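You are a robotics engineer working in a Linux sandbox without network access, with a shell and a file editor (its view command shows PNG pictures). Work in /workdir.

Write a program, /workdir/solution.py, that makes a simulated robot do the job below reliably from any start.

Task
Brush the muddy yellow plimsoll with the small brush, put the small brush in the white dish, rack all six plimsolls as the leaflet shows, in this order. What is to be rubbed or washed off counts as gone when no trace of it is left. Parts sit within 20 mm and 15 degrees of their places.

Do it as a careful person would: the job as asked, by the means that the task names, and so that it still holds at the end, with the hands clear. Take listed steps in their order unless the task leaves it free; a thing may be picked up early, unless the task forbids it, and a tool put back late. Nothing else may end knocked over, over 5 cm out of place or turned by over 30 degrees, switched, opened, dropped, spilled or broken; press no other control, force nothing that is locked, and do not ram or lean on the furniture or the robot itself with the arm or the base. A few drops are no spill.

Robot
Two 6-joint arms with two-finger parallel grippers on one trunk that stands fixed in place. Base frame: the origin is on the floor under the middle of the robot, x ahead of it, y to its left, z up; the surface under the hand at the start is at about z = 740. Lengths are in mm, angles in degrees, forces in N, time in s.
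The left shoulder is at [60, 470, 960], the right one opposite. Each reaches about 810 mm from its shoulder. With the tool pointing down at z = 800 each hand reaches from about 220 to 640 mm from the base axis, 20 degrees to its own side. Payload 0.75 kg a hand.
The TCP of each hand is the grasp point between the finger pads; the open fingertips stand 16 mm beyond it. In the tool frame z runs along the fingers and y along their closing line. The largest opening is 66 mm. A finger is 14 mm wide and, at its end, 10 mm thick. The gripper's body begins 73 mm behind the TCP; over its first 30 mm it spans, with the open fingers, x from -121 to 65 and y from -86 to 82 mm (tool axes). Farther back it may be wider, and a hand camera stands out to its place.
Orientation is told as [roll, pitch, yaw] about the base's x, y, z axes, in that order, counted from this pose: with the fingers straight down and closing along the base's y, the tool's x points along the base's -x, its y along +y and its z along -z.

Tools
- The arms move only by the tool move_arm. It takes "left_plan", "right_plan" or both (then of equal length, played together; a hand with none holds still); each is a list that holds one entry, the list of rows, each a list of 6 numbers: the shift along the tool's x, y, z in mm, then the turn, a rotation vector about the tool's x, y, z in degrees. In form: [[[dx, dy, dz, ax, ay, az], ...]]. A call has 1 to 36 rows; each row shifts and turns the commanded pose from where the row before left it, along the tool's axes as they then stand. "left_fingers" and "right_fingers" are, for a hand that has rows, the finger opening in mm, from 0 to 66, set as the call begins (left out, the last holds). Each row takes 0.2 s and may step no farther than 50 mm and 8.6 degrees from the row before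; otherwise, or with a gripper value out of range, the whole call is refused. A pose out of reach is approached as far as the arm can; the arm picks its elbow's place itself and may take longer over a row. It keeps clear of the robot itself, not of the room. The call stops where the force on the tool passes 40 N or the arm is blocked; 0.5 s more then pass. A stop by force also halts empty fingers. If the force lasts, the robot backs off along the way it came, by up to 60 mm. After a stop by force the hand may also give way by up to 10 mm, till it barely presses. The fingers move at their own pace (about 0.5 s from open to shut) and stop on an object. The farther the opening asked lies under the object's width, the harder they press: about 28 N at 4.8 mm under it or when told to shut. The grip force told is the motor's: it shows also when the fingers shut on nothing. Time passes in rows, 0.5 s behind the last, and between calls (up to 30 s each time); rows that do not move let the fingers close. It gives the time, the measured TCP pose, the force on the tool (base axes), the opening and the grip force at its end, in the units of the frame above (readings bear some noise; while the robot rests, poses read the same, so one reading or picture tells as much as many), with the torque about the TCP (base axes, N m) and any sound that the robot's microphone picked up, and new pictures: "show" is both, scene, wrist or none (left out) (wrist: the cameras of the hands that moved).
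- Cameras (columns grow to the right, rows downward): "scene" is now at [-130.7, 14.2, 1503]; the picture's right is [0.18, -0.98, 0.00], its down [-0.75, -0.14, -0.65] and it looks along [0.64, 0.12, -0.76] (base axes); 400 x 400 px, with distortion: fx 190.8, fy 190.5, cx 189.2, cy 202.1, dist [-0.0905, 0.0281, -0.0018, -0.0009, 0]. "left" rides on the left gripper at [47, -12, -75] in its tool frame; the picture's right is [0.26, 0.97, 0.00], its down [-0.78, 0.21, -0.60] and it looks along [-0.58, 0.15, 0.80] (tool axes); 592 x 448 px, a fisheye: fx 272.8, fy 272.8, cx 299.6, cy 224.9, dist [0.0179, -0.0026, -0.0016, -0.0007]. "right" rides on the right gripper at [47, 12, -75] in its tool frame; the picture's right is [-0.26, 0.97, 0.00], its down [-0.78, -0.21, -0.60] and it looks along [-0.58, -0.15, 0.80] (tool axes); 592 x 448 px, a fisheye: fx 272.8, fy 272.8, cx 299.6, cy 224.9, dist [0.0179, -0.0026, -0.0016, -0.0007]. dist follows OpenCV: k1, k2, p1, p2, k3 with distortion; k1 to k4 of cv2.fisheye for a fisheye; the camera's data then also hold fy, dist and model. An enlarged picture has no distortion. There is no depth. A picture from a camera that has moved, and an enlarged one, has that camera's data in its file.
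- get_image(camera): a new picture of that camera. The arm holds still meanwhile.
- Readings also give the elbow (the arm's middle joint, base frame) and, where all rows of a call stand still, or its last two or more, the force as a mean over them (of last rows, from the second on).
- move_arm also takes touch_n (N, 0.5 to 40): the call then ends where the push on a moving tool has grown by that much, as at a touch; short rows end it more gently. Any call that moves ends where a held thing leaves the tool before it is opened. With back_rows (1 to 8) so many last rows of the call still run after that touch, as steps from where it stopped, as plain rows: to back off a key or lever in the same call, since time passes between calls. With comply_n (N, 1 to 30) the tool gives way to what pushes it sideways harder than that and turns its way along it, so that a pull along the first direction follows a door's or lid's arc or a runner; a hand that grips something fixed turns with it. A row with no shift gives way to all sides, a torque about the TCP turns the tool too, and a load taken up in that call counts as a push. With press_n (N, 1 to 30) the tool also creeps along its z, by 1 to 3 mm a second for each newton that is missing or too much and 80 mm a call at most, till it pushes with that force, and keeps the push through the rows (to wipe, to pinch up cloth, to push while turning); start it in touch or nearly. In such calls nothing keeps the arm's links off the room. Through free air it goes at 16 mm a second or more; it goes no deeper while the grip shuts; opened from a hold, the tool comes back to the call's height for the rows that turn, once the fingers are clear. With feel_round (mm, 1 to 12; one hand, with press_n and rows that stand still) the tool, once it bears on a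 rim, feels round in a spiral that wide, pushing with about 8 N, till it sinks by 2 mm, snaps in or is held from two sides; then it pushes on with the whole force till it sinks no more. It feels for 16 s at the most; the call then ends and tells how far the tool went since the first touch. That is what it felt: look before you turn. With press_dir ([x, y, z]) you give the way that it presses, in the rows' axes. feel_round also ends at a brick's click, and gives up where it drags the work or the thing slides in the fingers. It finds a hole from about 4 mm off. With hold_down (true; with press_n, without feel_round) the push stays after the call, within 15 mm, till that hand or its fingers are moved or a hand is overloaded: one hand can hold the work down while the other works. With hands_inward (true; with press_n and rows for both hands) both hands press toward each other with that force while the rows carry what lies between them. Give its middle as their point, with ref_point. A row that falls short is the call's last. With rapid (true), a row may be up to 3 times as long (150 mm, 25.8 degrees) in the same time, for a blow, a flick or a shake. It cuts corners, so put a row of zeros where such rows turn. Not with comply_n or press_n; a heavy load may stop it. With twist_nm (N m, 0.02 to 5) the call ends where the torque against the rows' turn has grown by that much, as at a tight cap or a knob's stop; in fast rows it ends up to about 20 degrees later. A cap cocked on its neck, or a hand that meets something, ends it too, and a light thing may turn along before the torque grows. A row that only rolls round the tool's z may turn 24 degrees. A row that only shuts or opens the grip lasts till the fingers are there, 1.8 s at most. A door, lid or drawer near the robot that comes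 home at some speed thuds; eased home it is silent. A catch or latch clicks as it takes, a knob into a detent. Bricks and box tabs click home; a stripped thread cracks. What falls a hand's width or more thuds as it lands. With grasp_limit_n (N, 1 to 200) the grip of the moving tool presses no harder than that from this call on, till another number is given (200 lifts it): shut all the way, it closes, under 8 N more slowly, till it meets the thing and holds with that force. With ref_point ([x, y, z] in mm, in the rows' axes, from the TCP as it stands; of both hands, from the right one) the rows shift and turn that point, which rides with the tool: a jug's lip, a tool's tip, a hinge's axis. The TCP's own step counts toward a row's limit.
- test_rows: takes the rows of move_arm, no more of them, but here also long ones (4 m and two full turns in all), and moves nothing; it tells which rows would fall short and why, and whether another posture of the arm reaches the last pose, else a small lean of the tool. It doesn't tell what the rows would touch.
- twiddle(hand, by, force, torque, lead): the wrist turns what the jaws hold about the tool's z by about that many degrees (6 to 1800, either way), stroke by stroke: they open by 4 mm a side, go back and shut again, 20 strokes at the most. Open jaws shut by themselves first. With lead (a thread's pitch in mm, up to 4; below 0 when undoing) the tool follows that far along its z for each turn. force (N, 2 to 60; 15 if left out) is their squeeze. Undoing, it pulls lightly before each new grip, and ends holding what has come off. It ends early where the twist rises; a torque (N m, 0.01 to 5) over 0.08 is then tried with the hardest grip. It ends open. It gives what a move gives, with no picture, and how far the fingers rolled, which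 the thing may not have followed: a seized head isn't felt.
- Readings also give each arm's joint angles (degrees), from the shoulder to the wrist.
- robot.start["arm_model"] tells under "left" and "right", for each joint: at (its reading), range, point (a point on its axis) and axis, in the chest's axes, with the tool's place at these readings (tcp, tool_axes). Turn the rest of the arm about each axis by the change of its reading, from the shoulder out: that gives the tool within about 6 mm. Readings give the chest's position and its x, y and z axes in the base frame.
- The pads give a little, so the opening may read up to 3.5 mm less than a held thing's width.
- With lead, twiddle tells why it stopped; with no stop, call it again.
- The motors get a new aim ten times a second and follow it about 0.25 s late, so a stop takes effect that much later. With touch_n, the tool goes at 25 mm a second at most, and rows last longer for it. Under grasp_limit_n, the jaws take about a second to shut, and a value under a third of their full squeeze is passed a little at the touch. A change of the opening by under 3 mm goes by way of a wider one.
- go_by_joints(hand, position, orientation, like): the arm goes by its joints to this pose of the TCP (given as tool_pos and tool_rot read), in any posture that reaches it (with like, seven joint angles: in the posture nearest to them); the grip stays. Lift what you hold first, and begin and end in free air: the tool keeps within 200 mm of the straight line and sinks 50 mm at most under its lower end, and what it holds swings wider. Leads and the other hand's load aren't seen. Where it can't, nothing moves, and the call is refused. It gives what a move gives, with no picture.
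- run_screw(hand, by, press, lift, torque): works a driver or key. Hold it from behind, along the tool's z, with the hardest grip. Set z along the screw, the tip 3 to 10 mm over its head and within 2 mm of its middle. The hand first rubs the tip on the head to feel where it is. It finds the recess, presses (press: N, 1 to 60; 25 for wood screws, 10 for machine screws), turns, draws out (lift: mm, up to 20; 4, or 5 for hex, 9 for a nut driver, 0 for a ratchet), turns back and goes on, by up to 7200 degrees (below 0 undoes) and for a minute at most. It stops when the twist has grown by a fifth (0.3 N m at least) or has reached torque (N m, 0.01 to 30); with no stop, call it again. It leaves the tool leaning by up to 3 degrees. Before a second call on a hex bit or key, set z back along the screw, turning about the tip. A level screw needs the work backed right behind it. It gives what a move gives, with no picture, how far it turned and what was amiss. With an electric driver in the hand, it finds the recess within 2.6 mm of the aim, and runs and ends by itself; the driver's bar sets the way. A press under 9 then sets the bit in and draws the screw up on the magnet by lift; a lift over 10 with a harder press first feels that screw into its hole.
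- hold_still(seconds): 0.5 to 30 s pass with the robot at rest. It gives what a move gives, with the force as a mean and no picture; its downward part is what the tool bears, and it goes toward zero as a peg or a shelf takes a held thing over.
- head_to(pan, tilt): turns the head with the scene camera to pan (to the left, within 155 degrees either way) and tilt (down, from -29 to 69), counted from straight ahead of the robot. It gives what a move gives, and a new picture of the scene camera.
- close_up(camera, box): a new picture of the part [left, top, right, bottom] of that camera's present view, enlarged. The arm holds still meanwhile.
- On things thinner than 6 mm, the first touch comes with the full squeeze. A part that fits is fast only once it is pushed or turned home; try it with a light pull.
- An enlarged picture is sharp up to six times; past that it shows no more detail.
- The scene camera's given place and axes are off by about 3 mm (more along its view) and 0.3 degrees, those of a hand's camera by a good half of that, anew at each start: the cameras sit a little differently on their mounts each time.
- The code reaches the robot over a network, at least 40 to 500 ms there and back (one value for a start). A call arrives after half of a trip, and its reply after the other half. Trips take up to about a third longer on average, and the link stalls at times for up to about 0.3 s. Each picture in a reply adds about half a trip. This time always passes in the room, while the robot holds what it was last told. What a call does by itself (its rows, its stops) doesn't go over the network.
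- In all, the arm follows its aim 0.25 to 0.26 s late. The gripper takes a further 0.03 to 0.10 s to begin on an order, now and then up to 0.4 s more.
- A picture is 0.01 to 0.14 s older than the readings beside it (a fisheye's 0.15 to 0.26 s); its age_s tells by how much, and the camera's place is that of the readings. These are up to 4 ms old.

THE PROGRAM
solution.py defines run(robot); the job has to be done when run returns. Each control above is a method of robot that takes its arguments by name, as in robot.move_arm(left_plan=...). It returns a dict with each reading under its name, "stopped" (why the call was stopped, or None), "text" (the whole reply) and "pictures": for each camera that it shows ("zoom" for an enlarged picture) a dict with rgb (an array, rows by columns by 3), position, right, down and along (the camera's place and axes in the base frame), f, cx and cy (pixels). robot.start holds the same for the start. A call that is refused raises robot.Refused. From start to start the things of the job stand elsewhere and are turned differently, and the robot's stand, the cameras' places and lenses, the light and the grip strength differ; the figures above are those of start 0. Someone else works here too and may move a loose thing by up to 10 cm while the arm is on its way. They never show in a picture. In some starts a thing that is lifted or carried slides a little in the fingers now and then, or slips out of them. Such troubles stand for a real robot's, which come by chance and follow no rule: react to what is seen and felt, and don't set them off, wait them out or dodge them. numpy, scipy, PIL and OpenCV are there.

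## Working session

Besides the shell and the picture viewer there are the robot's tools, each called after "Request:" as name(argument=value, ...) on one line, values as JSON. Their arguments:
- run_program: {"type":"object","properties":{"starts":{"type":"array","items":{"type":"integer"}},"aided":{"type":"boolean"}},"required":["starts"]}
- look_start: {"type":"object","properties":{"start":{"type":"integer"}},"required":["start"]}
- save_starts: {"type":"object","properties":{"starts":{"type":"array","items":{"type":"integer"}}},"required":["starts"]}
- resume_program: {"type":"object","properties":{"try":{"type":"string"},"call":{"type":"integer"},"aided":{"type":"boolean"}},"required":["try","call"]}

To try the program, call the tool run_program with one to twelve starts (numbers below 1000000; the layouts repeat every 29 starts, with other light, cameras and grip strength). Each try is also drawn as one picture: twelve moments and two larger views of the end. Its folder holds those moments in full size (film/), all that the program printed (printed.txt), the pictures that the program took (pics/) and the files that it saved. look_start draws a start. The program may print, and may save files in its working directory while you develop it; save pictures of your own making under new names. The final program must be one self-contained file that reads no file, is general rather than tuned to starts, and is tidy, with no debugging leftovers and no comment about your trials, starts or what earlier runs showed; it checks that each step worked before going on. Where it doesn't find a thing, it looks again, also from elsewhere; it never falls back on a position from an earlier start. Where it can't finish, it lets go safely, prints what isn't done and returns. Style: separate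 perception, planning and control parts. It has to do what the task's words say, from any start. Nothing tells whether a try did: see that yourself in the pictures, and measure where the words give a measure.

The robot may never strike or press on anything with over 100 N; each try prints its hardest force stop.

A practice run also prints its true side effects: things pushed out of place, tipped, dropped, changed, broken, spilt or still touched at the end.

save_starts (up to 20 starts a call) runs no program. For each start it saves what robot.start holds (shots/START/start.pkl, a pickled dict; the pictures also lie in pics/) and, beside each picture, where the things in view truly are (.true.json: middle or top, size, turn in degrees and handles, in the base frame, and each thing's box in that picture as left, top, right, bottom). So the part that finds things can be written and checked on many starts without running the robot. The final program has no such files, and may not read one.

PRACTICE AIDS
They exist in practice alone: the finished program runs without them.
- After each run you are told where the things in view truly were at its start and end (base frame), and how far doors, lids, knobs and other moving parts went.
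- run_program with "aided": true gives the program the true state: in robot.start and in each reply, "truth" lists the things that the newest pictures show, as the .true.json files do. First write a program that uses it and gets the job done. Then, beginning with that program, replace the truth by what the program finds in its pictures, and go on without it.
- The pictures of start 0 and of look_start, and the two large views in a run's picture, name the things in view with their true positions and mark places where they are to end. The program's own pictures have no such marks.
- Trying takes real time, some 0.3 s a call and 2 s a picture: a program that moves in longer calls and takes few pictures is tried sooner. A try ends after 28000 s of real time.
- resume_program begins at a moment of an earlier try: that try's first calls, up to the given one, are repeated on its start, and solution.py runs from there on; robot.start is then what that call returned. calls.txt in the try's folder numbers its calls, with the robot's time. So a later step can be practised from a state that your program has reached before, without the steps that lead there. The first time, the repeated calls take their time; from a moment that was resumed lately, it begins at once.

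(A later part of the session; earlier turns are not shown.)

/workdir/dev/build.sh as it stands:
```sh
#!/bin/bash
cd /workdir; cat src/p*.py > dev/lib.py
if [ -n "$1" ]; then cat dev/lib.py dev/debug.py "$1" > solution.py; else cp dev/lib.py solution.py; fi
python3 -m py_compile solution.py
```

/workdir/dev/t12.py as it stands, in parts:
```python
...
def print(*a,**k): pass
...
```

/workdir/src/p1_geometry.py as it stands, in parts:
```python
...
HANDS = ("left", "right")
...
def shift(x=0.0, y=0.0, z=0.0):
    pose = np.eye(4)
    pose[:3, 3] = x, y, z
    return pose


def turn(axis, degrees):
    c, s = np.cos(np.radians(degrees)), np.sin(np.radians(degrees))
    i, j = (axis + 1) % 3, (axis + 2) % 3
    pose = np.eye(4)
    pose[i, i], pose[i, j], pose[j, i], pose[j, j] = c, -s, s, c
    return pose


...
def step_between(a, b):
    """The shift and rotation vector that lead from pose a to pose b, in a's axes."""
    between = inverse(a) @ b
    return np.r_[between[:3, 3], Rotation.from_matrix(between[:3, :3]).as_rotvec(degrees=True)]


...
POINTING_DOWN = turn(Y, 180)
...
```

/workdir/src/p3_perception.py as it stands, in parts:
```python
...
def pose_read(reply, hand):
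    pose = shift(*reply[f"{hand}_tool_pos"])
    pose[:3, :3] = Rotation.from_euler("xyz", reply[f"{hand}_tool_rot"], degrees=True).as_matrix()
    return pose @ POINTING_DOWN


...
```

```bash
cd /workdir; cat src/p5_control.py
```

```text
# =============================================================================
# Control: the arms
# =============================================================================

BRISK, CAREFUL, SCRUBBING, CREEPING = 35.0, 14.0, 10.0, 5.0      # mm a row
MOST_ROWS, STILL = 36, [0.0] * 6


def between(a, b):
    """Joint angles in small steps from a, exclusive, to b."""
    return np.linspace(a, b, int(abs(b - a).max() / 0.5) + 2)[1:]


class Arm:
    """Turns joint paths into rows, leading each joint by the lag that its friction causes."""

    def __init__(self, hand):
        self.hand, self.opening, self.opening_sent = hand, FULLY_OPEN, None
        self.learnt = np.zeros((2, 6))

    def lag(self, joints):
        """Command less reading when running forwards and backwards; the shoulder's grows with the reach."""
        reach = np.hypot(*(tool_at(self.hand, joints) - SHOULDER[self.hand])[:2, 3]) / 500
        return self.learnt + [[0.1, 0.35 - 0.7 * reach, 0.15, 0.2, 0.2, 0.2],
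                              [-0.1, -0.25 - 1.55 * reach, -0.7, -0.2, -0.25, -0.2]]

    def rest_at(self, stance):
        """Take the command to be where the arm stands, as it is after a stop."""
        self.aim, self.aimed, self.run = stance.tool, stance.joints, np.zeros(6)

    def rows(self, stance, path, pace):
        """Rows along the waypoints, of at most `pace` mm each and slowing down at the end."""
        aims, lead, self.run = [self.aimed], self.aimed - stance.joints, np.zeros(6)
        way = np.zeros(6)
        for a, b in zip([stance.joints] + path, path):
            self.run = np.where(self.run * (b - a) < 0, 0, self.run) + b - a
            way = np.where(abs(self.run) > 0.15, np.sign(self.run), way)
            aims += list(between(a, b) + np.select([way > 0, way < 0], self.lag(b), lead))
        fine = [self.aim] + [tool_at(self.hand, joints) for a, b in zip(aims, aims[1:]) for joints in between(a, b)]
        steps = np.array([gap(a, b) for a, b in zip(fine, fine[1:])])
        done = np.r_[0, np.cumsum(np.maximum(steps[:, 0] / pace, steps[:, 1] / min(7.5, pace / 3)))]
        sizes = np.r_[0.5, np.ones(max(0, int(done[-1]))), 0.5, 0.2]
        rows = []
        for place in np.interp(np.cumsum(sizes) / sizes.sum() * done[-1], done, np.arange(len(fine))):
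            k = min(int(place), len(fine) - 2)
            aim = blend(fine[k], fine[k + 1], place - k)
            rows.append(step_between(self.aim, aim).tolist())
            self.aim = aim
        self.aimed = aims[-1]
        return rows

    def learn(self, stance):
        """Joints that have just run some way show their lag in that direction."""
        surplus = self.aimed - stance.joints - self.lag(stance.joints)
        self.learnt = np.clip(self.learnt + np.array([self.run > 0.8, self.run < -0.8]) * surplus / 2, -0.7, 0.7)


class Motion:
    """Moves the hands and keeps the world's record of how they stand."""

    def __init__(self, robot, world, planner):
        self.robot, self.world, self.planner = robot, world, planner
        self.arms = {hand: Arm(hand) for hand in HANDS}
        for hand, arm in self.arms.items():
            # Sending the arm to where it stands makes its commanded pose known.
            arm.rest_at(Stance(robot.start, hand))
            self.note(robot.go_by_joints(hand=hand, position=list(robot.start[f"{hand}_tool_pos"]),
                                         orientation=list(robot.start[f"{hand}_tool_rot"]),
                                         like=list(robot.start[f"{hand}_joint angles"])))

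    def note(self, reply):
        self.world.stances = {hand: Stance(reply, hand) for hand in HANDS}

    def send(self, hand, rows, **options):
        arm = self.arms[hand]
        for first in range(0, len(rows), MOST_ROWS):
            orders = {f"{hand}_plan": [rows[first:first + MOST_ROWS]]}
            if arm.opening != arm.opening_sent:
                orders[f"{hand}_fingers"] = arm.opening_sent = float(arm.opening)
            reply = self.robot.move_arm(**orders, **options)
            self.note(reply)
            if reply["stopped"] or "out of reach" in reply["text"]:
                arm.rest_at(self.world.stances[hand])
                raise Trouble(f"the {hand} arm stopped: {reply['stopped'] or 'out of reach'}")
        return reply

    def follow(self, hand, path, pace, free=True):
        """Go along joint waypoints; only moves through free air tell the joints' lag."""
        arm = self.arms[hand]
        self.send(hand, arm.rows(self.world.stances[hand], path, pace) + [STILL] * 2)
        if free:
            arm.learn(self.world.stances[hand])

    def travel(self, hand, tool):
        self.follow(hand, self.planner.route(hand, tool, self.arms[hand].opening), BRISK)

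    def slide(self, hand, tool, pace=CAREFUL, free=True):
        self.follow(hand, self.planner.line(hand, tool), pace, free)

    def settle(self, hand, tool, pace=CAREFUL):
        """Go straight to a pose, and correct once if the hand is not there."""
        for _ in range(2):
            self.slide(hand, tool, pace)
            miss = gap(self.world.tool(hand), tool)[0]
            if miss > 12:
                raise Trouble(f"the {hand} hand is held up {miss:.0f} mm short of its aim")
            if miss < 3.5:
                return

    def fingers(self, hand, opening):
        self.arms[hand].opening = opening
        self.send(hand, [STILL] * 4)
        return self.world.stances[hand].opening

    def rise(self, hand, but=()):
        """Draw the hand and its load up, sliding out first from under whatever is above them."""
        aside = self.planner.way_up(hand, but)
        if aside is None and self.world.held_by(hand):
            raise Trouble(f"the {self.world.held_by(hand)} can't be lifted from where it is")
        if aside is not None and max(gap(aside, self.world.tool(hand))) > 1:
            self.slide(hand, raised(aside, 1), CREEPING, free=False)
        self.slide(hand, raised(self.world.tool(hand), HOVER))

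    def park(self, hand):
        if gap(self.world.tool(hand), PARKED[hand])[0] > 40:
            self.travel(hand, PARKED[hand])


# =============================================================================
# Control: the cameras
# =============================================================================

SHAPES = {"rack": RACK, "leaflet": LEAFLET, "dish": DISH, **PLIMSOLLS, "brush": BRUSH}
WORK_AREA = grid((170, 760), (-520, 720), [TABLE_Z])


class Lookout:
    """Takes pictures and keeps the world up to date with them."""

    def __init__(self, robot, world, planner, motion):
        self.robot, self.world, self.planner, self.motion = robot, world, planner, motion
        self.head = View("scene", robot.start["pictures"]["scene"], world.stances)
        for hand in HANDS:
            camera = View(hand, robot.start["pictures"][hand], world.stances).pose
            world.mounts[hand] = inverse(pose_read(robot.start, hand)) @ camera

    def from_hand(self, hand):
        return self.world.view(hand, self.motion.send(hand, [STILL], show="wrist")["pictures"][hand])

    def zoom(self, whole, points, least):
        """An enlarged square of a camera's picture around the points, at least so many pixels wide."""
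        pixels = whole.pixels(carry(inverse(self.world.camera(whole)), points))
        size = np.array(whole.rgb.shape[1::-1])
        side = min(max(least, np.ptp(pixels, axis=0).max()), size.min())
        corner = np.clip((pixels.min(0) + pixels.max(0) - side) / 2, 0, size - side)
        reply = self.robot.close_up(camera=whole.camera, box=[int(v) for v in (*corner, *(corner + side))])
        return self.world.view(whole.camera, reply["pictures"]["zoom"])

    def close_view(self, point, taken):
        """The sharpest picture of a place from the head; one already taken, if it is well inside that."""
        for view in taken:
            pixel = view.pixels(carry(inverse(self.world.camera(view)), point))
            if abs(pixel / view.rgb.shape[1::-1] - 0.5).max() < 0.24:
                return view
        taken.append(self.zoom(self.head, [point], 66))
        return taken[-1]

    def missing(self):
        return [name for name in SHAPES if name not in self.world.things]

    def rests(self, name):
        """The ways in which a thing may be lying."""
        levels = [TABLE_Z] + ([TABLE_Z + RACK.TOP] if name in (*PLIMSOLLS, "brush") else [])
        return [shift(z=level) for level in levels]

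    def find_from_head(self, name, overview, taken):
        world, shape, rests = self.world, SHAPES[name], self.rests(name)
        if shape in (RACK, LEAFLET):
            return world.search(overview, name, shape, rests, 0.5)
        tried = []
        for rest in rests:
            for guess in world.guesses(overview, shape, rest, 6):
                if world.vacant(name, shape, guess):
                    view = self.close_view(guess[:3, 3], taken)
                    if view not in tried and world.search(view, name, shape, rests, 0.76):
                        return True
                    tried.append(view)
        return False

    def survey(self):
        """From the head: forget what is gone from its place, and seek all that isn't known."""
        world, taken = self.world, []
        for name in [name for name, thing in world.things.items() if thing.shape not in (RACK, LEAFLET)]:
            if not world.things[name].hand:
                world.loosen(name, World.NUDGED)
                if world.observe(self.close_view(world.pose(name)[:3, 3], taken)).lacks(name):
                    world.forget(name)
        if self.missing():
            overview, seen = self.zoom(self.head, WORK_AREA, 100), len(taken)
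            for name in self.missing():
                self.find_from_head(name, overview, taken)
            for view in taken[seen:]:
                world.observe(view)

    def seek_in(self, view):
        """Seek all that is missing in a hand's picture."""
        for name in self.missing():
            if name != "leaflet":
                self.world.search(view, name, SHAPES[name], self.rests(name), 0.76)
        return not set(self.missing()) - {"leaflet"}

    def roam(self, hands):
        """Seek what is missing with the hands' cameras: where it last was, then along the rack."""
        world = self.world
        spots = [world.last_seen[name] for name in self.missing() if name in world.last_seen]
        spots += list(carry(world.pose("rack"), grid((0, -170), (-220, 220, 0, -400, 400), [0])))
        for spot in spots:
            hand = min(hands, key=lambda hand: np.linalg.norm(SHOULDER[hand][:3, 3] - spot))
            if not world.held_by(other(hand)):
                self.motion.park(other(hand))
            for tool in self.planner.lookouts(hand, spot):
                self.motion.travel(hand, tool)
                view = self.from_hand(hand)
                world.observe(view)
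                if self.seek_in(view):
                    return
        raise Trouble("not found: the " + " and the ".join(self.missing()))

    def calibrate(self, hand):
        """Learn an arm's errors, by looking from three sides at the shoes nearest to it."""
        spots = sorted((self.world.pose(name)[:3, 3] for name in PLIMSOLLS if name in self.world.things),
                       key=lambda spot: np.linalg.norm(spot - SHOULDER[hand][:3, 3]))
        known = 0
        for tool in self.planner.lookouts(hand, np.mean(spots[:3] or [self.world.pose("rack")[:3, 3]], axis=0)):
            self.motion.travel(hand, tool)
            view = self.from_hand(hand)
            known += bool(self.world.observe(view) if known else self.world.calibrate(view))
        if known < 2:
            raise Trouble(f"the {hand} camera's pictures don't match the head's")

    def check(self, hand, name, needed=True):
        """Look with the hand: a thing, and those near the hand, have to be where they are thought to be."""
        world, view = self.world, self.from_hand(hand)
        fit = world.observe(view)
        if world.things[name].hand and not fit.shows(name) and not world.search_in_hand(view, name):
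            raise Trouble(f"the {name} can't be made out in the {hand} hand")
        gone = [key for key, thing in world.things.items() if thing.shape not in (RACK, LEAFLET) and not thing.hand
                and (not fit.shows(key) if key == name and needed else
                     fit.lacks(key) and np.linalg.norm((world.pose(key) - world.tool(hand))[:2, 3]) < 150)]
        if gone:
            for key in gone:
                world.forget(key)
            self.seek_in(view)
            raise Trouble("not where it was: the " + " and the ".join(gone))
        return view

    def mud(self, hand, name):
        """How much mud the hand's camera sees on a shoe's toe."""
        toe = grid((32, 70), (-20, 20), [27])
        self.motion.travel(hand, self.planner.viewpoint(hand, name, toe))
        close = self.zoom(self.check(hand, name), carry(self.world.pose(name), toe + (toe - toe.mean(0)) * 1.2), 75)
        self.world.observe(close)
        return self.world.mud(close, name)


# =============================================================================
# Control: pushing, taking, brushing and leaving
# =============================================================================

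class Handling:
    def __init__(self, world, planner, motion, lookout):
        self.world, self.planner, self.motion, self.lookout = world, planner, motion, lookout

    def push(self, name, push):
        """Come down beside a thing, push it, and see where it has got to."""
        world, motion, hand, before = self.world, self.motion, push.hand, self.world.pose(name)
        motion.arms[hand].opening = push.opening
        motion.travel(hand, raised(push.start, HOVER))
        world.loosen(name, World.NUDGED)
        for height in (48, 0):
            self.lookout.check(hand, name, needed=False)
            if max(gap(before, world.pose(name))) > 4:
                return
            motion.settle(hand, raised(push.start, height))
        motion.slide(hand, push.end, CREEPING, free=False)
        world.put(name, SHAPES[name], push.outcome, World.UNKNOWN)
        motion.slide(hand, blend(push.end, push.start, min(1, 5 / gap(push.end, push.start)[0])), CREEPING, free=False)
        motion.rise(hand, [name])
        world.forget(name)
        motion.fingers(hand, FULLY_OPEN)
        if not self.lookout.seek_in(self.lookout.from_hand(hand)):
            self.lookout.roam([hand])

    def pick(self, hand, name, grasp):
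        """Come down on a thing, looking on the way, shut the fingers on it and lift it."""
        world, motion, shape, before = self.world, self.motion, SHAPES[name], self.world.pose(name)
        motion.arms[hand].opening = shape.width + PLAY
        motion.travel(hand, raised(before @ grasp, HOVER))
        world.loosen(name, World.NUDGED)
        for height in (38, 0):
            self.lookout.check(hand, name)
            if max(gap(before, world.pose(name))) > 8:
                raise Trouble(f"the {name} lies otherwise than was thought")
            motion.settle(hand, raised(world.pose(name) @ grasp, height))
        pose, width = world.pose(name), motion.fingers(hand, 0)
        if abs(width - shape.width) > 9:
            raise Trouble(f"the fingers shut to {width:.0f} mm on the {name}")
        world.put(name, shape, inverse(world.tool(hand)) @ pose, World.IN_HAND, hand)
        motion.rise(hand)
        self.lookout.check(hand, name)

    def tool_for(self, name, place):
        return place.where(self.world) @ inverse(self.world.grip(name))

    def lower(self, hand, name, place, heights):
        """Bring a held thing over a place and down by stages, looking before each."""
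        for height in heights:
            self.lookout.check(hand, name)
            self.motion.settle(hand, raised(self.tool_for(name, place), height))

    def let_go(self, hand):
        """Open the fingers a little and draw them up."""
        world, name = self.world, self.world.held_by(hand)
        pose = world.pose(name)
        self.motion.fingers(hand, min(FULLY_OPEN, world.stances[hand].opening + 12))
        world.put(name, SHAPES[name], flat(*pose[:3, 3], yaw_of(pose)), [4, 4, 3, 2, 2, 4])
        self.motion.rise(hand, [name])

    def place(self, hand, name, place):
        self.motion.travel(hand, raised(self.tool_for(name, place), HOVER))
        self.lower(hand, name, place, (30, 7))
        self.motion.slide(hand, raised(self.tool_for(name, place), -1), CREEPING, free=False)
        self.let_go(hand)
        self.lookout.check(hand, name)

    def scrub(self, hand, place, depth):
        """Bear on a place with the bristles and go to and fro; the soft joints turn depth into force."""
        self.lower(hand, "brush", place, [12])
        tool, along = raised(self.tool_for("brush", place), -depth), place.where(self.world)[:3, X] * place.stroke
        self.motion.slide(hand, tool, CREEPING, free=False)
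        for side in (1, -1) * 3 + (0,):
            self.motion.slide(hand, shift(*along * side) @ tool, SCRUBBING, free=False)
        self.motion.slide(hand, raised(tool, depth + 25))
        self.world.loosen(place.base, World.NUDGED)

    def withdraw(self, hand):
        """After trouble: note what has left the hand, free the fingers, and get clear of the table."""
        world, name, opening = self.world, self.world.held_by(hand), self.world.stances[hand].opening
        if name and opening < 15:
            print(f"the {name} has slipped out of the {hand} hand")
            world.forget(name)
        if not world.held_by(hand) and self.motion.arms[hand].opening < opening - 3:
            self.motion.fingers(hand, min(FULLY_OPEN, opening + 12))
        if world.tool(hand)[Z, 3] < TABLE_Z + 85 + (RACK.TOP if abs((inverse(world.pose("rack")) @ world.tool(hand))[X, 3]) < 120 else 0) - 10:
            self.motion.rise(hand)

    def set_aside(self, hand):
        """Put what the hand holds down in the first free place that it reaches."""
        name = self.world.held_by(hand)
        for place in self.planner.free_places(name) if name else ():
            if np.isfinite(self.planner.leaving(name, self.planner.options(name)[:1], place)[0]):
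                return self.place(hand, name, place)
        if name:
            self.let_go(hand)
```

```bash
cd /workdir; cat dev/debug.py dev/e0.py dev/harness.py dev/t10.py dev/t12.py; grep -vE "^  (#|obs|   miss)" runs/018*/printed.txt | cut -c1-260 | head -120
```

```text
# ---- development only
import pickle, time
def overlay(world, view, scale=2, names=None):
    im = cv2.resize(view.rgb, None, fx=scale, fy=scale)
    m = cv2.resize(view.covered, None, fx=scale, fy=scale) > 0.5
    im[m] = im[m] * 0.7 + np.array([0, 0, 60])
    for name in names or world.things:
        local = world.seen_from(view, [name], world.values)[0]
        for tint, p, o, a in world.things[name].shape.edges(inverse(local)[:3, 3]):
            q = carry(local, p)
            for uv in view.pixels(q[unit(q)[:, 2] > 0.2]):
                cv2.circle(im, tuple(np.clip(np.round((uv + .5) * scale - .5), -999, 9999).astype(int)), 1, (0, 255, 0), -1)
    return im

np.set_printoptions(precision=1, suppress=True, linewidth=200)
class Spy:
    """Wraps the robot: logs calls."""
    def __init__(self, robot):
        self.robot, self.start, self.Refused, self.log, self.truth = robot, robot.start, robot.Refused, [], {}
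    def __getattr__(self, name):
        def call(**k):
            r = getattr(self.robot, name)(**k)
            self.n = len(self.log) + 1
            self.log.append((name, k, r))
            for t in r.get('truth', []) or []:
                if 'centre' in t: self.truth[t['name'].replace('muddy', 'left')] = t
            if name == 'move_arm':
                h = 'left' if 'left_plan' in k else 'right'
                print(f"  #{self.n} t{r['t']:.0f} {h} rows {len(k[h+'_plan'][0])} pos {r[h+'_tool_pos']} F {r[h+'_ft_force']} w {r[h+'_gripper_width']} g {r[h+'_grasp_force']}", r['stopped'] or '', *[l for l in r['text'].splitlines() if 'sound' in l or 'reach' in l])
            return r
        return call
def dump(world, view, tag):
    state = dict(values=world.values, spread=world.spread, slots=world.slots, things={n: (t.anchor, t.hand) for n, t in world.things.items()},
                 stances={h: s.__dict__ for h, s in world.stances.items()})
    if view is not None:
        state['view'] = {k: v for k, v in view.__dict__.items() if k not in ('tints', 'rgb', 'covered', 'stances')}
        state['view_stances'] = {h: s.__dict__ for h, s in view.stances.items()}
        state['rgb'] = cv2.imencode('.jpg', view.rgb, [cv2.IMWRITE_JPEG_QUALITY, 97])[1]
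        state['covered'] = cv2.imencode('.png', view.covered.astype(np.uint8))[1]
    pickle.dump(state, open(tag + '.pkl', 'wb'))
_obs = World.observe
_count = [0]
def _observe(self, view, *a, **k):
    fit = _obs(self, view, *a, **k)
    _count[0] += 1
    print(f"  obs {_count[0]} {view.camera}", ' '.join(f"{''.join(w[0] for w in n.split()) if ' ' in n else n}:{a}/{b}" for n, (a, b) in fit.counts.items() if b > 10),
          *[f"grip {step_between(t.anchor, self.grip(n))}" for n, t in self.things.items() if t.hand])
    cv2.imwrite(f'obs{_count[0]:03d}.jpg', overlay(self, view, 1)[:, :, ::-1])
    dump(self, view, f'obs{_count[0]:03d}')
    return fit
World.observe = _observe
_follow = Motion.follow
def _fo(self, hand, path, *a, **k):
    _follow(self, hand, path, *a, **k)
    s = self.world.stances[hand]; arm = self.arms[hand]
    with np.printoptions(precision=2):
        print('     miss', (tool_at(hand, s.joints) - tool_at(hand, path[-1]))[:3, 3].round(1), 'q', s.joints.round(), 'run', arm.run.round(1), 'lag', arm.aimed - s.joints)
Motion.follow = _fo
LAGS = []
_learn = Arm.learn
def _le(self, stance):
    LAGS.append((self.hand, stance.joints, self.run.copy(), self.aimed - stance.joints, self.opening)); pickle.dump(LAGS, open('lags.pkl', 'wb'))
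    _learn(self, stance)
Arm.learn = _le
def rectify(world, view, name, scale=8):
    """The toe of a shoe seen from straight above."""
    shape = world.things[name].shape
    P = shape.surface(8, 14, 200, 200)[0].reshape(-1, 3)
    from scipy.interpolate import griddata
    xs, ys = np.meshgrid(np.arange(20, 78, 1 / scale), np.arange(29, -29, -1 / scale))
    z = griddata(P[::7, :2], P[::7, 2], (xs, ys), fill_value=12)
    return sample(view.rgb, view.pixels(carry(world.seen_from(view, [name], world.values)[0], np.stack([xs, ys, z], -1))))

def short(n): return ''.join(w[0] for w in n.split()) if ' ' in n else n
def desc(p): return f"({p[0,3]:.0f},{p[1,3]:.0f},{p[2,3]-740:.0f} y{yaw_of(p):.0f} t{tilt_of(p):.0f})"
def wrap(cls, name, before=None, after=None):
    orig = getattr(cls, name)
    def f(self, *a, **k):
        t0 = time.process_time()
        if before: before(self, *a, **k)
        r = orig(self, *a, **k)
        if after: after(self, r, time.process_time() - t0, *a, **k)
        return r
    setattr(cls, name, f)
wrap(Planner, 'next_leg', after=lambda s, l, t, n, g: print(f"LEG {short(n)} from {desc(s.world.pose(n))} {l.hand} cost {l.cost:.1f} final {l.final} to {desc(l.place.where(s.world))} grasp x {l.grasp[0,3]:.0f} axis {l.grasp[:3,2]} [{t:.0f}s]"))
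wrap(PushPlanner, 'plan', after=lambda s, p, t: print("PUSH", p and f"{p.hand} open {p.opening} {p.start[:3,3]} -> {p.end[:3,3]} axis {p.start[:3,2].round(2)} from {desc(s.chart.frame @ flat(0,0,0,np.degrees(s.state[2])))} expect {desc(p.outcome)} [{t:.0f}s]"))
wrap(Handling, 'push', after=lambda s, r, t, n, p: print("PUSHED to", n in s.world.things and desc(s.world.pose(n))))
wrap(Handling, 'place', after=lambda s, r, t, h, n, p: print("PLACED", short(n), step_between(p.where(s.world), s.world.pose(n))))
wrap(Job, 'take_stock', after=lambda s, r, t: print("STOCK", *[short(n) + desc(s.world.pose(n)) for n in s.world.things]))
_toes = []
def _mud(s, r, t, v, n):
    print(f"MUD {r:.2f} cap {s.debug[1]:.4f} canvas {s.debug[2]:.4f}")
    _toes.append(rectify(s, v, n)); cv2.imwrite('toe.png', np.hstack(_toes)[:, :, ::-1])
wrap(World, 'mud', after=_mud)
def _srch(s, r, t, v, n, *a):
    _count[1] += 1
    print(f"  search {_count[1]} {v.camera} {short(n)}", desc(s.pose(n)) if r else 'none', f'[{t:.1f}s]')
    if not r: dump(s, v, f'srch{_count[1]:03d}')
_count.append(0)
wrap(World, 'search', after=_srch)
wrap(World, 'search_in_hand', after=lambda s, r, t, v, n: print("INHAND", r))
_run = run
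def run(robot):
    t0 = time.process_time()
    _run(Spy(robot))
    print('CPU', time.process_time() - t0)

import sys,time,pickle,json; sys.path.insert(0,'/workdir/dev')
exec(open('/workdir/dev/lib.py').read())
np.set_printoptions(precision=1,suppress=True,linewidth=190)
LAY=pickle.load(open('/workdir/dev/layouts.pkl','rb'))
def stance(hand,tool,opening=66):
    s=Stance.__new__(Stance);s.tool=tool;s.joints=joints_for(hand,tool);s.opening=opening;s.remainder=np.eye(4);return s
def make(s):
    w=World();w.stances={h:stance(h,PARKED[h]) for h in HANDS}
    for n,p in LAY[s].items():
        if n=='leaflet': p=p.copy();p[0,3]=max(p[0,3],LAY[s]['rack'][0,3]+92)
        w.put(n,SHAPES[n],p,w.SET_DOWN)
    w.note_ground()
    return w,Planner(w)

import glob
def rundir(run, start=None):
    return sorted(glob.glob(f'/workdir/runs/{run:03d}_start{"*" if start is None else start}'))[0]
def load(run, tag, start=None):
    st=pickle.load(open(f"{rundir(run,start)}/{tag if isinstance(tag,str) else 'obs%03d'%tag}.pkl",'rb'))
    def S(d):
        s=Stance.__new__(Stance);s.__dict__.update(d);return s
    w=World();w.values,w.spread,w.slots=st['values'],st['spread'],st['slots']
    w.things={n:Thing(n,SHAPES[n],a,h) for n,(a,h) in st['things'].items()}
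    w.stances={h:S(d) for h,d in st['stances'].items()}
    v=None
    if 'view' in st:
        v=View.__new__(View);v.__dict__.update(st['view']);v.stances={h:S(d) for h,d in st['view_stances'].items()}
        v.rgb=cv2.imdecode(st['rgb'],1);v.covered=cv2.imdecode(st['covered'],0).astype(np.float32);v.tints=tints_of(v.rgb)
    return w,v
def overlay(world, view, scale=2, names=None):
    im = cv2.resize(view.rgb, None, fx=scale, fy=scale)
    for name in names or world.things:
        local = world.seen_from(view, [name], world.values)[0]
        for tint, p, o, a in world.things[name].shape.edges(inverse(local)[:3, 3]):
            q = carry(local, p)
            for uv in view.pixels(q[unit(q)[:, 2] > 0.2]):
                cv2.circle(im, tuple(np.clip(np.round((uv + .5) * scale - .5), -999, 9999).astype(int)), 1, (0, 255, 0), -1)
    return im
def save(name,rgb): cv2.imwrite('/workdir/dev/'+name+'.png',np.ascontiguousarray(rgb[:,:,::-1]))
def tile(ims,n):
    H=max(i.shape[0] for i in ims);W=max(i.shape[1] for i in ims)
    ims=[np.pad(i,((0,H-i.shape[0]),(0,W-i.shape[1]),(0,0))) for i in ims]
    while len(ims)%n: ims.append(np.zeros_like(ims[0]))
    return np.vstack([np.hstack(ims[i:i+n]) for i in range(0,len(ims),n)])
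exec(open('/workdir/dev/harness.py').read())
def draw(w,name,p,pose0):
    S=1.6;c=pose0[:2,3]
    im=np.full((400,440,3),255,np.uint8)
    def px(q): return np.c_[220-(q[:,1]-c[1])*S,200-(q[:,0]-c[0])*S].astype(np.int32)
    for n in w.things:
        for q,so in w.solids([n]): cv2.polylines(im,[cv2.convexHull(px(carry(q,so.corners)))],True,(200,100,0) if n==name else (90,90,90),1)
    if p:
        for so in w.things[name].shape.solids: cv2.polylines(im,[cv2.convexHull(px(carry(p.outcome,so.corners)))],True,(0,160,0),1)
        for t,col in ((p.start,(0,0,255)),(p.end,(255,0,255))):
            for f in np.split(carry(t,finger_points(p.opening)),2):
                for h,th in ((31,2),(64,1)):
                    if (f[:,2]<740+h).sum()>2: cv2.polylines(im,[cv2.convexHull(px(f[f[:,2]<740+h]))],True,col,th)
    return im
ims=[]
for a in sys.argv[1:]:
    s=int(a.rstrip('ybm'))
    name={'y':'right yellow plimsoll','b':'right blue plimsoll','m':'left yellow plimsoll'}.get(a[-1],'brush')
    w,pl=make(s);pose0=w.pose(name)
    for k in range(6):
        c=pl.taking(name,pl.options(name)).min()
        print(s,k,'taking',c)
        if c<3: break
        t0=time.time();pp=PushPlanner(pl,name);t1=time.time();p=pp.plan();print('  times',t1-t0,time.time()-t1,len(pp.attitudes))
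        im=draw(w,name,p,pose0);cv2.putText(im,f'{a} {k} '+(f'{p.hand} o{p.opening} z{(p.start[:3,2]).round(2)}' if p else ''),(3,14),0,.45,(0,0,0));ims.append(im)
        if not p: break
        w.put(name,SHAPES[name],p.outcome,w.SET_DOWN)
save('m',tile(ims,4))
exec(open('/workdir/dev/harness.py').read())
M='left yellow plimsoll'
def bring(w,pl,name,goals,log):
    for k in range(8):
        t0=time.time()
        c=pl.taking(name,pl.options(name)).min()
        if c>5:
            p=PushPlanner(pl,name).plan()
            log.append(f'PUSH({name},{c:.1f},{time.time()-t0:.0f}s)')
            if p: w.put(name,SHAPES[name],p.outcome,w.SET_DOWN);continue
        g=goals()
        if not g: log.append('NOGOAL');return
        leg=pl.next_leg(name,g)
        q=leg.place.where(w)
        log.append(f"{''.join(x[0] for x in name.split())}:{leg.hand[0]}{leg.cost:.1f}"+('' if leg.final else f"@({q[0,3]:.0f},{q[1,3]:.0f},{q[2,3]-740:.0f},{yaw_of(q):.0f})")+(f'[{time.time()-t0:.0f}s]' if time.time()-t0>3 else '')+(f' x{leg.grasp[0,3]:.0f} b{yaw_of(leg.place.pose):.0f} n{len(g)}' if leg.place.stroke else ''))
        if not np.isfinite(leg.cost): log.append('FAIL');return
        if leg.place.stroke: return leg
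        w.put(name,SHAPES[name],q,w.SET_DOWN)
        if leg.final: return leg
    log.append('FAIL')
import builtins;_p=print
def print(*a,**k): pass
for s in map(int,sys.argv[1:]):
    w,pl=make(s);log=[]
    leg=bring(w,pl,'brush',lambda:pl.brushing_places(M,15,0,np.arange(-180,180,15)),log)
    if leg: w.put('brush',BRUSH,inverse(leg.grasp),w.IN_HAND,leg.hand)
    bring(w,pl,'brush',lambda:[Place('dish',flat(0,0,DISH_FLOOR,a)) for a in (0,180)],log)
    for n,sh in PLIMSOLLS.items(): bring(w,pl,n,lambda:[Place('rack',RACK.place_of(sh))],log)
    _p(s,*log,flush=True)
  search 1 scene rack (528,194,0 y-0 t0) [0.9s]
  search 2 scene leaflet (693,142,0 y-7 t0) [1.3s]
  search 3 scene dish (433,-263,-0 y37 t0) [0.8s]
  search 4 scene lrp none [1.6s]
  search 5 scene lrp (355,-127,-0 y8 t0) [1.3s]
  search 6 scene rrp (355,391,-0 y-173 t0) [1.7s]
  search 7 scene lyp (353,144,0 y-169 t0) [2.2s]
  search 8 scene ryp (360,246,0 y171 t0) [2.1s]
  search 9 scene lbp none [1.5s]
  search 10 scene lbp (329,19,-0 y171 t0) [1.8s]
  search 11 scene rbp (390,543,-0 y3 t0) [1.6s]
  search 12 scene brush (517,-105,-0 y12 t0) [1.0s]
STOCK rack(527,194,0 y-0 t0) leaflet(693,140,0 y-5 t0) dish(433,-263,0 y38 t1) lrp(355,-127,0 y9 t0) rrp(355,393,-0 y-173 t0) lyp(353,145,0 y-169 t0) ryp(361,247,0 y171 t0) lbp(329,20,-0 y171 t0) rbp(390,545,-0 y3 t0) brush(517,-105,-0 y12 t0)
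   plan 6.936325186994081 17.75051903707785 1.0194855079681306 [  2.7 -35.8   0.4]
PUSH right open 57 [ 501.1 -114.8  770.4] -> [ 501.  -156.8  770.4] axis [ 0.   0.3 -1. ] from (517,-105,0 y12 t0) expect (520,-141,0 y24 t0) [3s]
  search 13 right brush (526,-134,0 y34 t0) [1.4s]
PUSHED to (526,-134,0 y34 t0)
LEG brush from (526,-134,0 y34 t0) right cost 1.2 final True to (302,136,28 y101 t15) grasp x 0 axis [ 0.3  0.  -0.9] [1s]
MUD 0.80 cap 0.0026 canvas 0.0558
LEG brush from (356,117,130 y101 t19) right cost 4.1 final False to (325,-50,0 y-0 t0) grasp x 3 axis [ 0.3  0.  -0.9] [8s]
PLACED brush [-0.1  0.6 -0.8  0.1 -0.3 -0.8]
LEG brush from (325,-49,-1 y-1 t0) left cost 0.8 final True to (306,152,28 y92 t15) grasp x 0 axis [ 0.2  0.  -1. ] [7s]
MUD 0.70 cap 0.0030 canvas 0.0487
LEG brush from (359,126,122 y94 t17) left cost 4.4 final False to (325,-50,0 y-0 t0) grasp x -3 axis [ 0.1  0.  -1. ] [5s]
PLACED brush [-1.5  1.1 -2.4  0.2  0.3 -0. ]
LEG brush from (324,-49,-2 y-0 t0) right cost 0.7 final True to (433,-264,5 y37 t1) grasp x -15 axis [ 0.  0. -1.] [1s]
PLACED brush [ 1.4 -0.8 -4.2 -0.7 -0.2 -0.6]
LEG lrp from (354,-127,0 y8 t0) right cost 3.8 final False to (350,-75,0 y-23 t0) grasp x -25 axis [ 0.  0. -1.] [4s]
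PLACED lrp [-1.6  1.2  0.6 -0.3 -0.6  0.3]
LEG lrp from (349,-73,0 y-22 t1) left cost 0.4 final True to (528,395,63 y-0 t0) grasp x -38 axis [ 0.2  0.  -1. ] [0s]
PLACED lrp [-0.1  0.1 -0.8 -0.2  0.1 -1. ]
LEG rrp from (354,394,0 y-173 t0) left cost 1.4 final True to (528,322,63 y-0 t0) grasp x -25 axis [ 0.  0. -1.] [0s]
PLACED rrp [-0.8 -0.4 -1.3  0.1 -0.3 -0.2]
LEG lyp from (369,156,0 y175 t0) left cost 0.2 final True to (528,230,63 y-0 t0) grasp x -38 axis [-0.  0. -1.] [0s]
PLACED lyp [-0.3  1.3 -0.   0.1  0.2 -1.1]
LEG ryp from (360,248,0 y171 t0) left cost 0.9 final True to (528,157,63 y-0 t0) grasp x -25 axis [-0.2  0.  -1. ] [0s]
PLACED ryp [-0.8  0.2 -0.   0.1 -0.1  0. ]
LEG lbp from (328,20,-0 y171 t0) left cost 0.8 final True to (528,66,63 y-0 t0) grasp x -38 axis [ 0.2  0.  -1. ] [0s]
INHAND True
PLACED lbp [-2.6 -0.5 -0.8 -0.5  0.4  2.9]
LEG rbp from (389,545,-0 y3 t0) left cost 5.1 final False to (350,-0,0 y-23 t0) grasp x -25 axis [-0.  0. -1.] [4s]
trouble: the left arm stopped: stopped in row 10 (left hand): the held thing left the tool; the commanded pose is now the measured one
the right blue plimsoll has slipped out of the left hand
  search 14 scene rbp none [1.7s]
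  search 15 scene rbp (387,544,-0 y3 t0) [1.6s]
STOCK rack(529,194,-0 y-0 t0) leaflet(690,141,0 y-6 t1) dish(433,-263,1 y37 t1) lrp(530,394,62 y-1 t0) rrp(529,321,62 y-0 t1) lyp(529,231,63 y-1 t1) ryp(527,158,64 y-1 t0) lbp(525,66,62 y3 t0) brush(433,-264,3 y36 t3) rbp(387,544,-0 y3 t0)
LEG rbp from (387,544,-0 y3 t0) left cost 5.1 final False to (350,0,0 y-23 t0) grasp x -25 axis [-0.  0. -1.] [6s]
PLACED rbp [ 5.5  2.5  0.2  0.1 -0.5  2.2]
LEG rbp from (356,0,0 y-20 t0) right cost 1.8 final True to (528,-8,63 y-0 t0) grasp x -38 axis [ 0.5  0.  -0.9] [0s]
trouble: the right arm stopped: out of reach
STOCK rack(529,194,-0 y-0 t0) leaflet(689,141,0 y-6 t1) dish(433,-263,0 y37 t1) lrp(530,394,62 y-1 t0) rrp(529,321,62 y-0 t1) lyp(529,231,63 y-1 t1) ryp(527,158,63 y-1 t0) lbp(526,66,62 y3 t0) brush(433,-264,3 y36 t4) rbp(357,1,-0 y-20 t0)
LEG rbp from (357,1,-0 y-20 t0) right cost 1.8 final True to (528,-8,63 y-0 t0) grasp x -38 axis [ 0.5  0.  -0.9] [0s]
trouble: the right arm stopped: out of reach
STOCK rack(529,194,-0 y-0 t0) leaflet(689,141,0 y-6 t1) dish(433,-264,1 y37 t1) lrp(530,394,62 y-1 t0) rrp(529,321,62 y-0 t2) lyp(529,231,63 y-1 t1) ryp(527,158,63 y-1 t1) lbp(526,66,62 y3 t0) brush(432,-264,3 y36 t4) rbp(357,0,-0 y-20 t0)
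LEG rbp from (357,0,-0 y-20 t0) right cost 1.8 final True to (528,-8,63 y-0 t0) grasp x -38 axis [ 0.5  0.  -0.9] [0s]
trouble: the right arm stopped: out of reach
STOCK rack(529,194,-0 y-0 t0) leaflet(688,141,0 y-6 t1) dish(433,-264,1 y37 t1) lrp(530,394,62 y-1 t0) rrp(529,321,62 y-0 t2) lyp(529,231,63 y-1 t1) ryp(528,158,63 y-1 t1) lbp(526,66,62 y3 t0) brush(432,-264,3 y36 t5) rbp(357,0,-0 y-20 t0)
LEG rbp from (357,0,-0 y-20 t0) right cost 1.8 final True to (528,-8,63 y-0 t0) grasp x -38 axis [ 0.5  0.  -0.9] [0s]
trouble: the right arm stopped: out of reach
STOCK rack(528,194,-0 y-0 t0) leaflet(688,141,0 y-6 t1) dish(433,-264,1 y37 t1) lrp(530,394,62 y-1 t0) rrp(529,321,62 y-0 t2) lyp(529,231,63 y-1 t1) ryp(528,158,63 y-1 t1) lbp(526,66,61 y3 t0) brush(432,-264,3 y36 t5) rbp(357,0,-0 y-20 t0)
LEG rbp from (357,0,-0 y-20 t0) right cost 1.8 final True to (528,-8,63 y-0 t0) grasp x -38 axis [ 0.5  0.  -0.9] [0s]
trouble: the right arm stopped: out of reach
STOCK rack(528,194,-0 y-0 t0) leaflet(687,141,0 y-6 t1) dish(433,-264,1 y37 t1) lrp(530,394,62 y-1 t0) rrp(529,321,62 y-0 t2) lyp(529,231,63 y-1 t1) ryp(528,158,63 y-1 t1) lbp(526,66,61 y3 t0) brush(432,-264,3 y36 t5) rbp(358,0,-0 y-20 t1)
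LEG rbp from (358,0,-0 y-20 t1) right cost 1.8 final True to (528,-8,63 y-0 t0) grasp x -38 axis [ 0.5  0.  -0.9] [0s]
trouble: the right arm stopped: out of reach
STOCK rack(528,194,-0 y-0 t0) leaflet(687,141,0 y-6 t1) dish(433,-264,1 y38 t1) lrp(530,394,62 y-1 t0) rrp(529,321,62 y-0 t2) lyp(529,231,63 y-1 t1) ryp(528,158,62 y-1 t1) lbp(526,66,61 y3 t0) brush(432,-264,3 y36 t5) rbp(358,0,-1 y-20 t1)
LEG rbp from (358,0,-1 y-20 t1) right cost 1.8 final True to (528,-8,63 y-0 t0) grasp x -38 axis [ 0.5  0.  -0.9] [0s]
trouble: the right arm stopped: out of reach
Not done: rack the right blue plimsoll; see that all is in its place
CPU 236.058443725
```

```bash
cd /workdir; grep -n "meet the robot" runs/018*/printed.txt | head -3 | cut -c1-600; grep -n -B6 -m1 "meet the robot" runs/018*/printed.txt | cut -c1-260; ls runs/018*/ | head -20; ls runs/018*/film
```

```text
639:  #317 t952 right rows 7 pos [321.8, 15.8, 805.9] F [0.5, 2.5, 2.7] w 54.6 g 0.0  right hand out of reach, approached as far as the arm can: row 4 (row 4: the arm would meet the robot's body; short by 5.0 mm and 0.0 degrees)
665:  #330 t986 right rows 7 pos [323.5, 20.2, 802.1] F [0.5, 0.9, 1.8] w 54.8 g 0.1  right hand out of reach, approached as far as the arm can: row 1 (row 1: the arm would meet the robot's body; short by 6.0 mm and 0.0 degrees)
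691:  #343 t1021 right rows 7 pos [324.6, 17.9, 801.4] F [-2.1, -8.1, 2.1] w 55.0 g 0.0  right hand out of reach, approached as far as the arm can: row 1 (row 1: the arm would meet the robot's body; short by 6.0 mm and 1.0 degrees)
633-  #314 t942 left rows 32 pos [249.9, 612.3, 1084.2] F [5.5, 4.7, 2.2] w 50.1 g 0.1 
634-     miss [-0.9 -2.3  2. ] q [-36. -26. 110.  -1.  91. -37.] run [-96.6 -67.4  41.4   0.5  26.1 106.5] lag [-0.31 -0.47  0.01 -0.01  0.1   0.19]
635-  #315 t948 right rows 28 pos [321.6, 18.0, 832.4] F [-2.7, -8.4, 1.9] w 54.6 g 0.0 
636-     miss [-0.8 -0.5 -1.7] q [ 72.  49.  62. -31.  73. -79.] run [ 96.2  77.9 -51.7 -31.8 -21.2 -52.7] lag [ 0.16 -0.23 -1.46 -0.27  0.18 -0.14]
637-  #316 t949 right rows 1 pos [321.7, 18.1, 832.4] F [-2.6, -7.6, 1.8] w 54.6 g 0.0 
638-  obs 98 right rack:63/72 ryp:15/15 lbp:23/24 rbp:95/99
639:  #317 t952 right rows 7 pos [321.8, 15.8, 805.9] F [0.5, 2.5, 2.7] w 54.6 g 0.0  right hand out of reach, approached as far as the arm can: row 4 (row 4: the arm would meet the robot's body; short by 5.0 mm and 0.0 degrees)
calls.txt
film
film.png
lags.pkl
obs001.jpg
obs001.pkl
obs002.jpg
obs002.pkl
obs003.jpg
obs003.pkl
obs004.jpg
obs004.pkl
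obs005.jpg
obs005.pkl
obs006.jpg
obs006.pkl
obs007.jpg
obs007.pkl
obs008.jpg
obs008.pkl
00_0s.png
01_43s.png
02_76s.png
03_139s.png
04_201s.png
05_295s.png
06_366s.png
07_505s.png
08_703s.png
09_920s.png
10_1021s.png
11_1163s.png
```

View /workdir/start0/pics/000_scene.png

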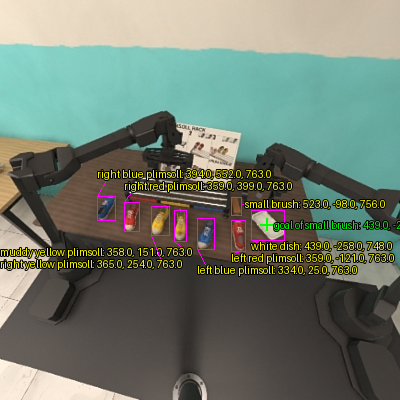

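```bash
cd /workdir; cat > dev/e6.py <<'EOF'

def run(robot):
    out = []
    for hand in HANDS:
        start = pose_read(robot.start, hand)
        sgn = 1 if hand == 'left' else -1
        for y in (0, 250 * sgn, 470*sgn):
          for lean, yaw in ((0, 0), (0, 180), (0, 90), (30, 0), (30, 180)):
            poses = [shift(x, y, 764) @ turn(Y, -lean) @ turn(Z, yaw) @ POINTING_DOWN for x in range(420, 179, -10)]
            rows = [step_between(a, b).tolist() for a, b in zip([start] + poses, poses)]
            try:
                r = robot.test_rows(**{hand + '_plan': [rows]})
                print(hand, y, lean, yaw, r['text'][:1500].replace('\n', ' | '), [k for k in r if not k.startswith(('left', 'right'))])
            except robot.Refused as e:
                print(hand, y, lean, yaw, 'refused', e)
EOF
./dev/build.sh dev/e6.py
```

```text
(no output)
```

Request:
run_program(starts=[0], aided=true)

```text
start 0: the program ran to its end; ended at 12 s after 30 calls; force stops 0; side effects: none; picture: runs/019_start0/film.png
truly, at the start (base frame, mm): small brush middle [523.0, -98.0, 756.0], turned 12.0 degrees; muddy yellow plimsoll middle [358.0, 151.0, 763.0], turned -169.0 degrees; dish top [439.0, -258.0, 744.0], turned -53.0 degrees; left red plimsoll middle [359.0, -121.0, 763.0], turned 8.0 degrees; right red plimsoll middle [359.0, 399.0, 763.0], turned -173.0 degrees; right yellow plimsoll middle [365.0, 254.0, 763.0], turned 171.0 degrees; left blue plimsoll middle [334.0, 25.0, 763.0], turned 171.0 degrees; right blue plimsoll middle [394.0, 552.0, 763.0], turned 3.0 degrees; white dish middle [439.0, -258.0, 748.0], turned -53.0 degrees
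truly, at the end (base frame, mm): small brush middle [523.0, -98.0, 756.0], turned 12.0 degrees; muddy yellow plimsoll middle [358.0, 151.0, 763.0], turned -169.0 degrees; dish top [439.0, -258.0, 744.0], turned -53.0 degrees; left red plimsoll middle [359.0, -121.0, 763.0], turned 8.0 degrees; right red plimsoll middle [359.0, 399.0, 763.0], turned -173.0 degrees; right yellow plimsoll middle [365.0, 254.0, 763.0], turned 171.0 degrees; left blue plimsoll middle [334.0, 25.0, 763.0], turned 171.0 degrees; right blue plimsoll middle [394.0, 552.0, 763.0], turned 3.0 degrees; white dish middle [439.0, -258.0, 748.0], turned -53.0 degrees
180 right hand would fall short: row 24, 25 (row 24: the arm would meet the robot's body; short by 12.0 mm and 0.0 degrees; no clear posture reaches the last pose from here) ['stopped', 'text', 'truth', 'pictures']
right -250 0 90 right hand would fall short: row 20, 21, 22, 23, 24, 25 (row 20: the arm would meet the robot's body; short by 11.0 mm and 0.0 degrees; no clear posture reaches the last pose from here) ['stopped', 'text', 'truth', 'pictures']
right -250 30 0 right hand would fall short: row 17, 18, 19, 20, 21, 22, 23, 24, 25 (row 17: the arm would meet the robot's body; short by 13.0 mm and 0.0 degrees; no clear posture reaches the last pose from here) ['stopped', 'text', 'truth', 'pictures']
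right -250 30 180 right hand would fall short: row 10, 11, 12, 13, 14, 15, 16, 17, 18, 19, 20, 21, 22, 23, 24, 25 (row 10: the arm would meet the robot's body; short by 12.0 mm and 0.0 degrees; no clear posture reaches the last pose from here) ['stopped', 'text', 'truth', 'pictures']
right -470 0 0 right hand would fall short: row 21, 22, 23, 24, 25 (row 21: the arm would meet the robot's body; short by 11.0 mm and 0.0 degrees; no clear posture reaches the last pose from here; it does with the tool turned by [0.0, 30.0, 0.0] degrees about the base axes) ['stopped', 'text', 'truth', 'pictures']
right -470 0 180 right hand would fall short: row 1, 2, 3, 4, 5, 6, 7, 8, 9, 10, 11, 12, 13, 14, 15, 16, 17, 18, 19, 20, 21, 22, 23, 24, 25 (row 1: joint 6 at its end (1 is at the shoulder); short by 8.0 mm and 3.0 degrees; no clear posture reaches the last pose from here) ['stopped', 'text', 'truth', 'pictures']
right -470 0 90 right hand would fall short: row 19, 20, 21, 22, 23, 24, 25 (row 19: the arm would meet the robot's body; short by 9.0 mm and 0.0 degrees; no clear posture reaches the last pose from here) ['stopped', 'text', 'truth', 'pictures']
right -470 30 0 right hand would fall short: row 1, 2, 3, 4, 5, 6, 7, 8, 9, 10, 11, 12, 13, 14, 15, 16, 17, 18, 19, 20, 21, 22, 23, 24, 25 (row 1: the arm can't take that pose from this posture; short by 46.0 mm and 3.0 degrees; no clear posture reaches the last pose from here) ['stopped', 'text', 'truth', 'pictures']
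right -470 30 180 right hand would fall short: row 5, 6, 7, 8, 9, 10, 11, 12, 13, 14, 15, 16, 17, 18, 19, 20, 21, 22, 23, 24, 25 (row 5: joint 4 at its end (1 is at the shoulder); short by 11.0 mm and 1.0 degrees; no clear posture reaches the last pose from here) ['stopped', 'text', 'truth', 'pictures']
```

```bash
cd /workdir; sed -E "s/row ([0-9]+)(, [0-9]+)+/row \1../; s/\['stopped.*//" runs/019*/printed.txt | cut -c1-220
```

```text
left 0 0 0 left hand would fall short: row 24.. (row 24: the arm would meet the robot's body; short by 11.0 mm and 0.0 degrees; no clear posture reaches the last pose from here) 
left 0 0 180 left hand would fall short: row 24.. (row 24: the arm would meet the robot's body; short by 11.0 mm and 0.0 degrees; no clear posture reaches the last pose from here) 
left 0 0 90 left hand would fall short: row 20.. (row 20: the arm would meet the robot's body; short by 9.0 mm and 0.0 degrees; no clear posture reaches the last pose from here) 
left 0 30 0 left hand would fall short: row 17.. (row 17: the arm would meet the robot's body; short by 13.0 mm and 0.0 degrees; no clear posture reaches the last pose from here) 
left 0 30 180 left hand would fall short: row 10.. (row 10: the arm would meet the robot's body; short by 12.0 mm and 0.0 degrees; no clear posture reaches the last pose from here) 
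left 250 0 0 left hand would fall short: row 24.. (row 24: the arm would meet the robot's body; short by 11.0 mm and 0.0 degrees; no clear posture reaches the last pose from here) 
left 250 0 180 left hand would fall short: row 24.. (row 24: the arm would meet the robot's body; short by 12.0 mm and 0.0 degrees; no clear posture reaches the last pose from here) 
left 250 0 90 left hand would fall short: row 19.. (row 19: the arm would meet the robot's body; short by 7.0 mm and 0.0 degrees; no clear posture reaches the last pose from here) 
left 250 30 0 left hand would fall short: row 16.. (row 16: the arm would meet the robot's body; short by 4.0 mm and 0.0 degrees; no clear posture reaches the last pose from here) 
left 250 30 180 left hand would fall short: row 10.. (row 10: the arm would meet the robot's body; short by 12.0 mm and 0.0 degrees; no clear posture reaches the last pose from here) 
left 470 0 0 left hand would fall short: row 21.. (row 21: the arm would meet the robot's body; short by 11.0 mm and 0.0 degrees; no clear posture reaches the last pose from here; it does with the tool turned by [0.0, 30
left 470 0 180 left hand would fall short: row 1.. (row 1: joint 6 at its end (1 is at the shoulder); short by 8.0 mm and 3.0 degrees; no clear posture reaches the last pose from here) 
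left 470 0 90 left hand would fall short: row 18.. (row 18: the arm would meet the robot's body; short by 4.0 mm and 0.0 degrees; no clear posture reaches the last pose from here) 
left 470 30 0 left hand would fall short: row 1.. (row 1: the arm can't take that pose from this posture; short by 47.0 mm and 3.0 degrees; no clear posture reaches the last pose from here) 
left 470 30 180 left hand would fall short: row 6.. (row 6: joint 4 at its end (1 is at the shoulder); short by 11.0 mm and 1.0 degrees; no clear posture reaches the last pose from here) 
right 0 0 0 right hand would fall short: row 24.. (row 24: the arm would meet the robot's body; short by 11.0 mm and 0.0 degrees; no clear posture reaches the last pose from here) 
right 0 0 180 right hand would fall short: row 24.. (row 24: the arm would meet the robot's body; short by 11.0 mm and 0.0 degrees; no clear posture reaches the last pose from here) 
right 0 0 90 right hand would fall short: row 20.. (row 20: the arm would meet the robot's body; short by 5.0 mm and 0.0 degrees; no clear posture reaches the last pose from here) 
right 0 30 0 right hand would fall short: row 16.. (row 16: the arm would meet the robot's body; short by 4.0 mm and 0.0 degrees; no clear posture reaches the last pose from here) 
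right 0 30 180 right hand would fall short: row 10.. (row 10: the arm would meet the robot's body; short by 12.0 mm and 0.0 degrees; no clear posture reaches the last pose from here) 
right -250 0 0 right hand would fall short: row 24.. (row 24: the arm would meet the robot's body; short by 11.0 mm and 0.0 degrees; no clear posture reaches the last pose from here) 
right -250 0 180 right hand would fall short: row 24.. (row 24: the arm would meet the robot's body; short by 12.0 mm and 0.0 degrees; no clear posture reaches the last pose from here) 
right -250 0 90 right hand would fall short: row 20.. (row 20: the arm would meet the robot's body; short by 11.0 mm and 0.0 degrees; no clear posture reaches the last pose from here) 
right -250 30 0 right hand would fall short: row 17.. (row 17: the arm would meet the robot's body; short by 13.0 mm and 0.0 degrees; no clear posture reaches the last pose from here) 
right -250 30 180 right hand would fall short: row 10.. (row 10: the arm would meet the robot's body; short by 12.0 mm and 0.0 degrees; no clear posture reaches the last pose from here) 
right -470 0 0 right hand would fall short: row 21.. (row 21: the arm would meet the robot's body; short by 11.0 mm and 0.0 degrees; no clear posture reaches the last pose from here; it does with the tool turned by [0.0,
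right -470 0 180 right hand would fall short: row 1.. (row 1: joint 6 at its end (1 is at the shoulder); short by 8.0 mm and 3.0 degrees; no clear posture reaches the last pose from here) 
right -470 0 90 right hand would fall short: row 19.. (row 19: the arm would meet the robot's body; short by 9.0 mm and 0.0 degrees; no clear posture reaches the last pose from here) 
right -470 30 0 right hand would fall short: row 1.. (row 1: the arm can't take that pose from this posture; short by 46.0 mm and 3.0 degrees; no clear posture reaches the last pose from here) 
right -470 30 180 right hand would fall short: row 5.. (row 5: joint 4 at its end (1 is at the shoulder); short by 11.0 mm and 1.0 degrees; no clear posture reaches the last pose from here) 
```

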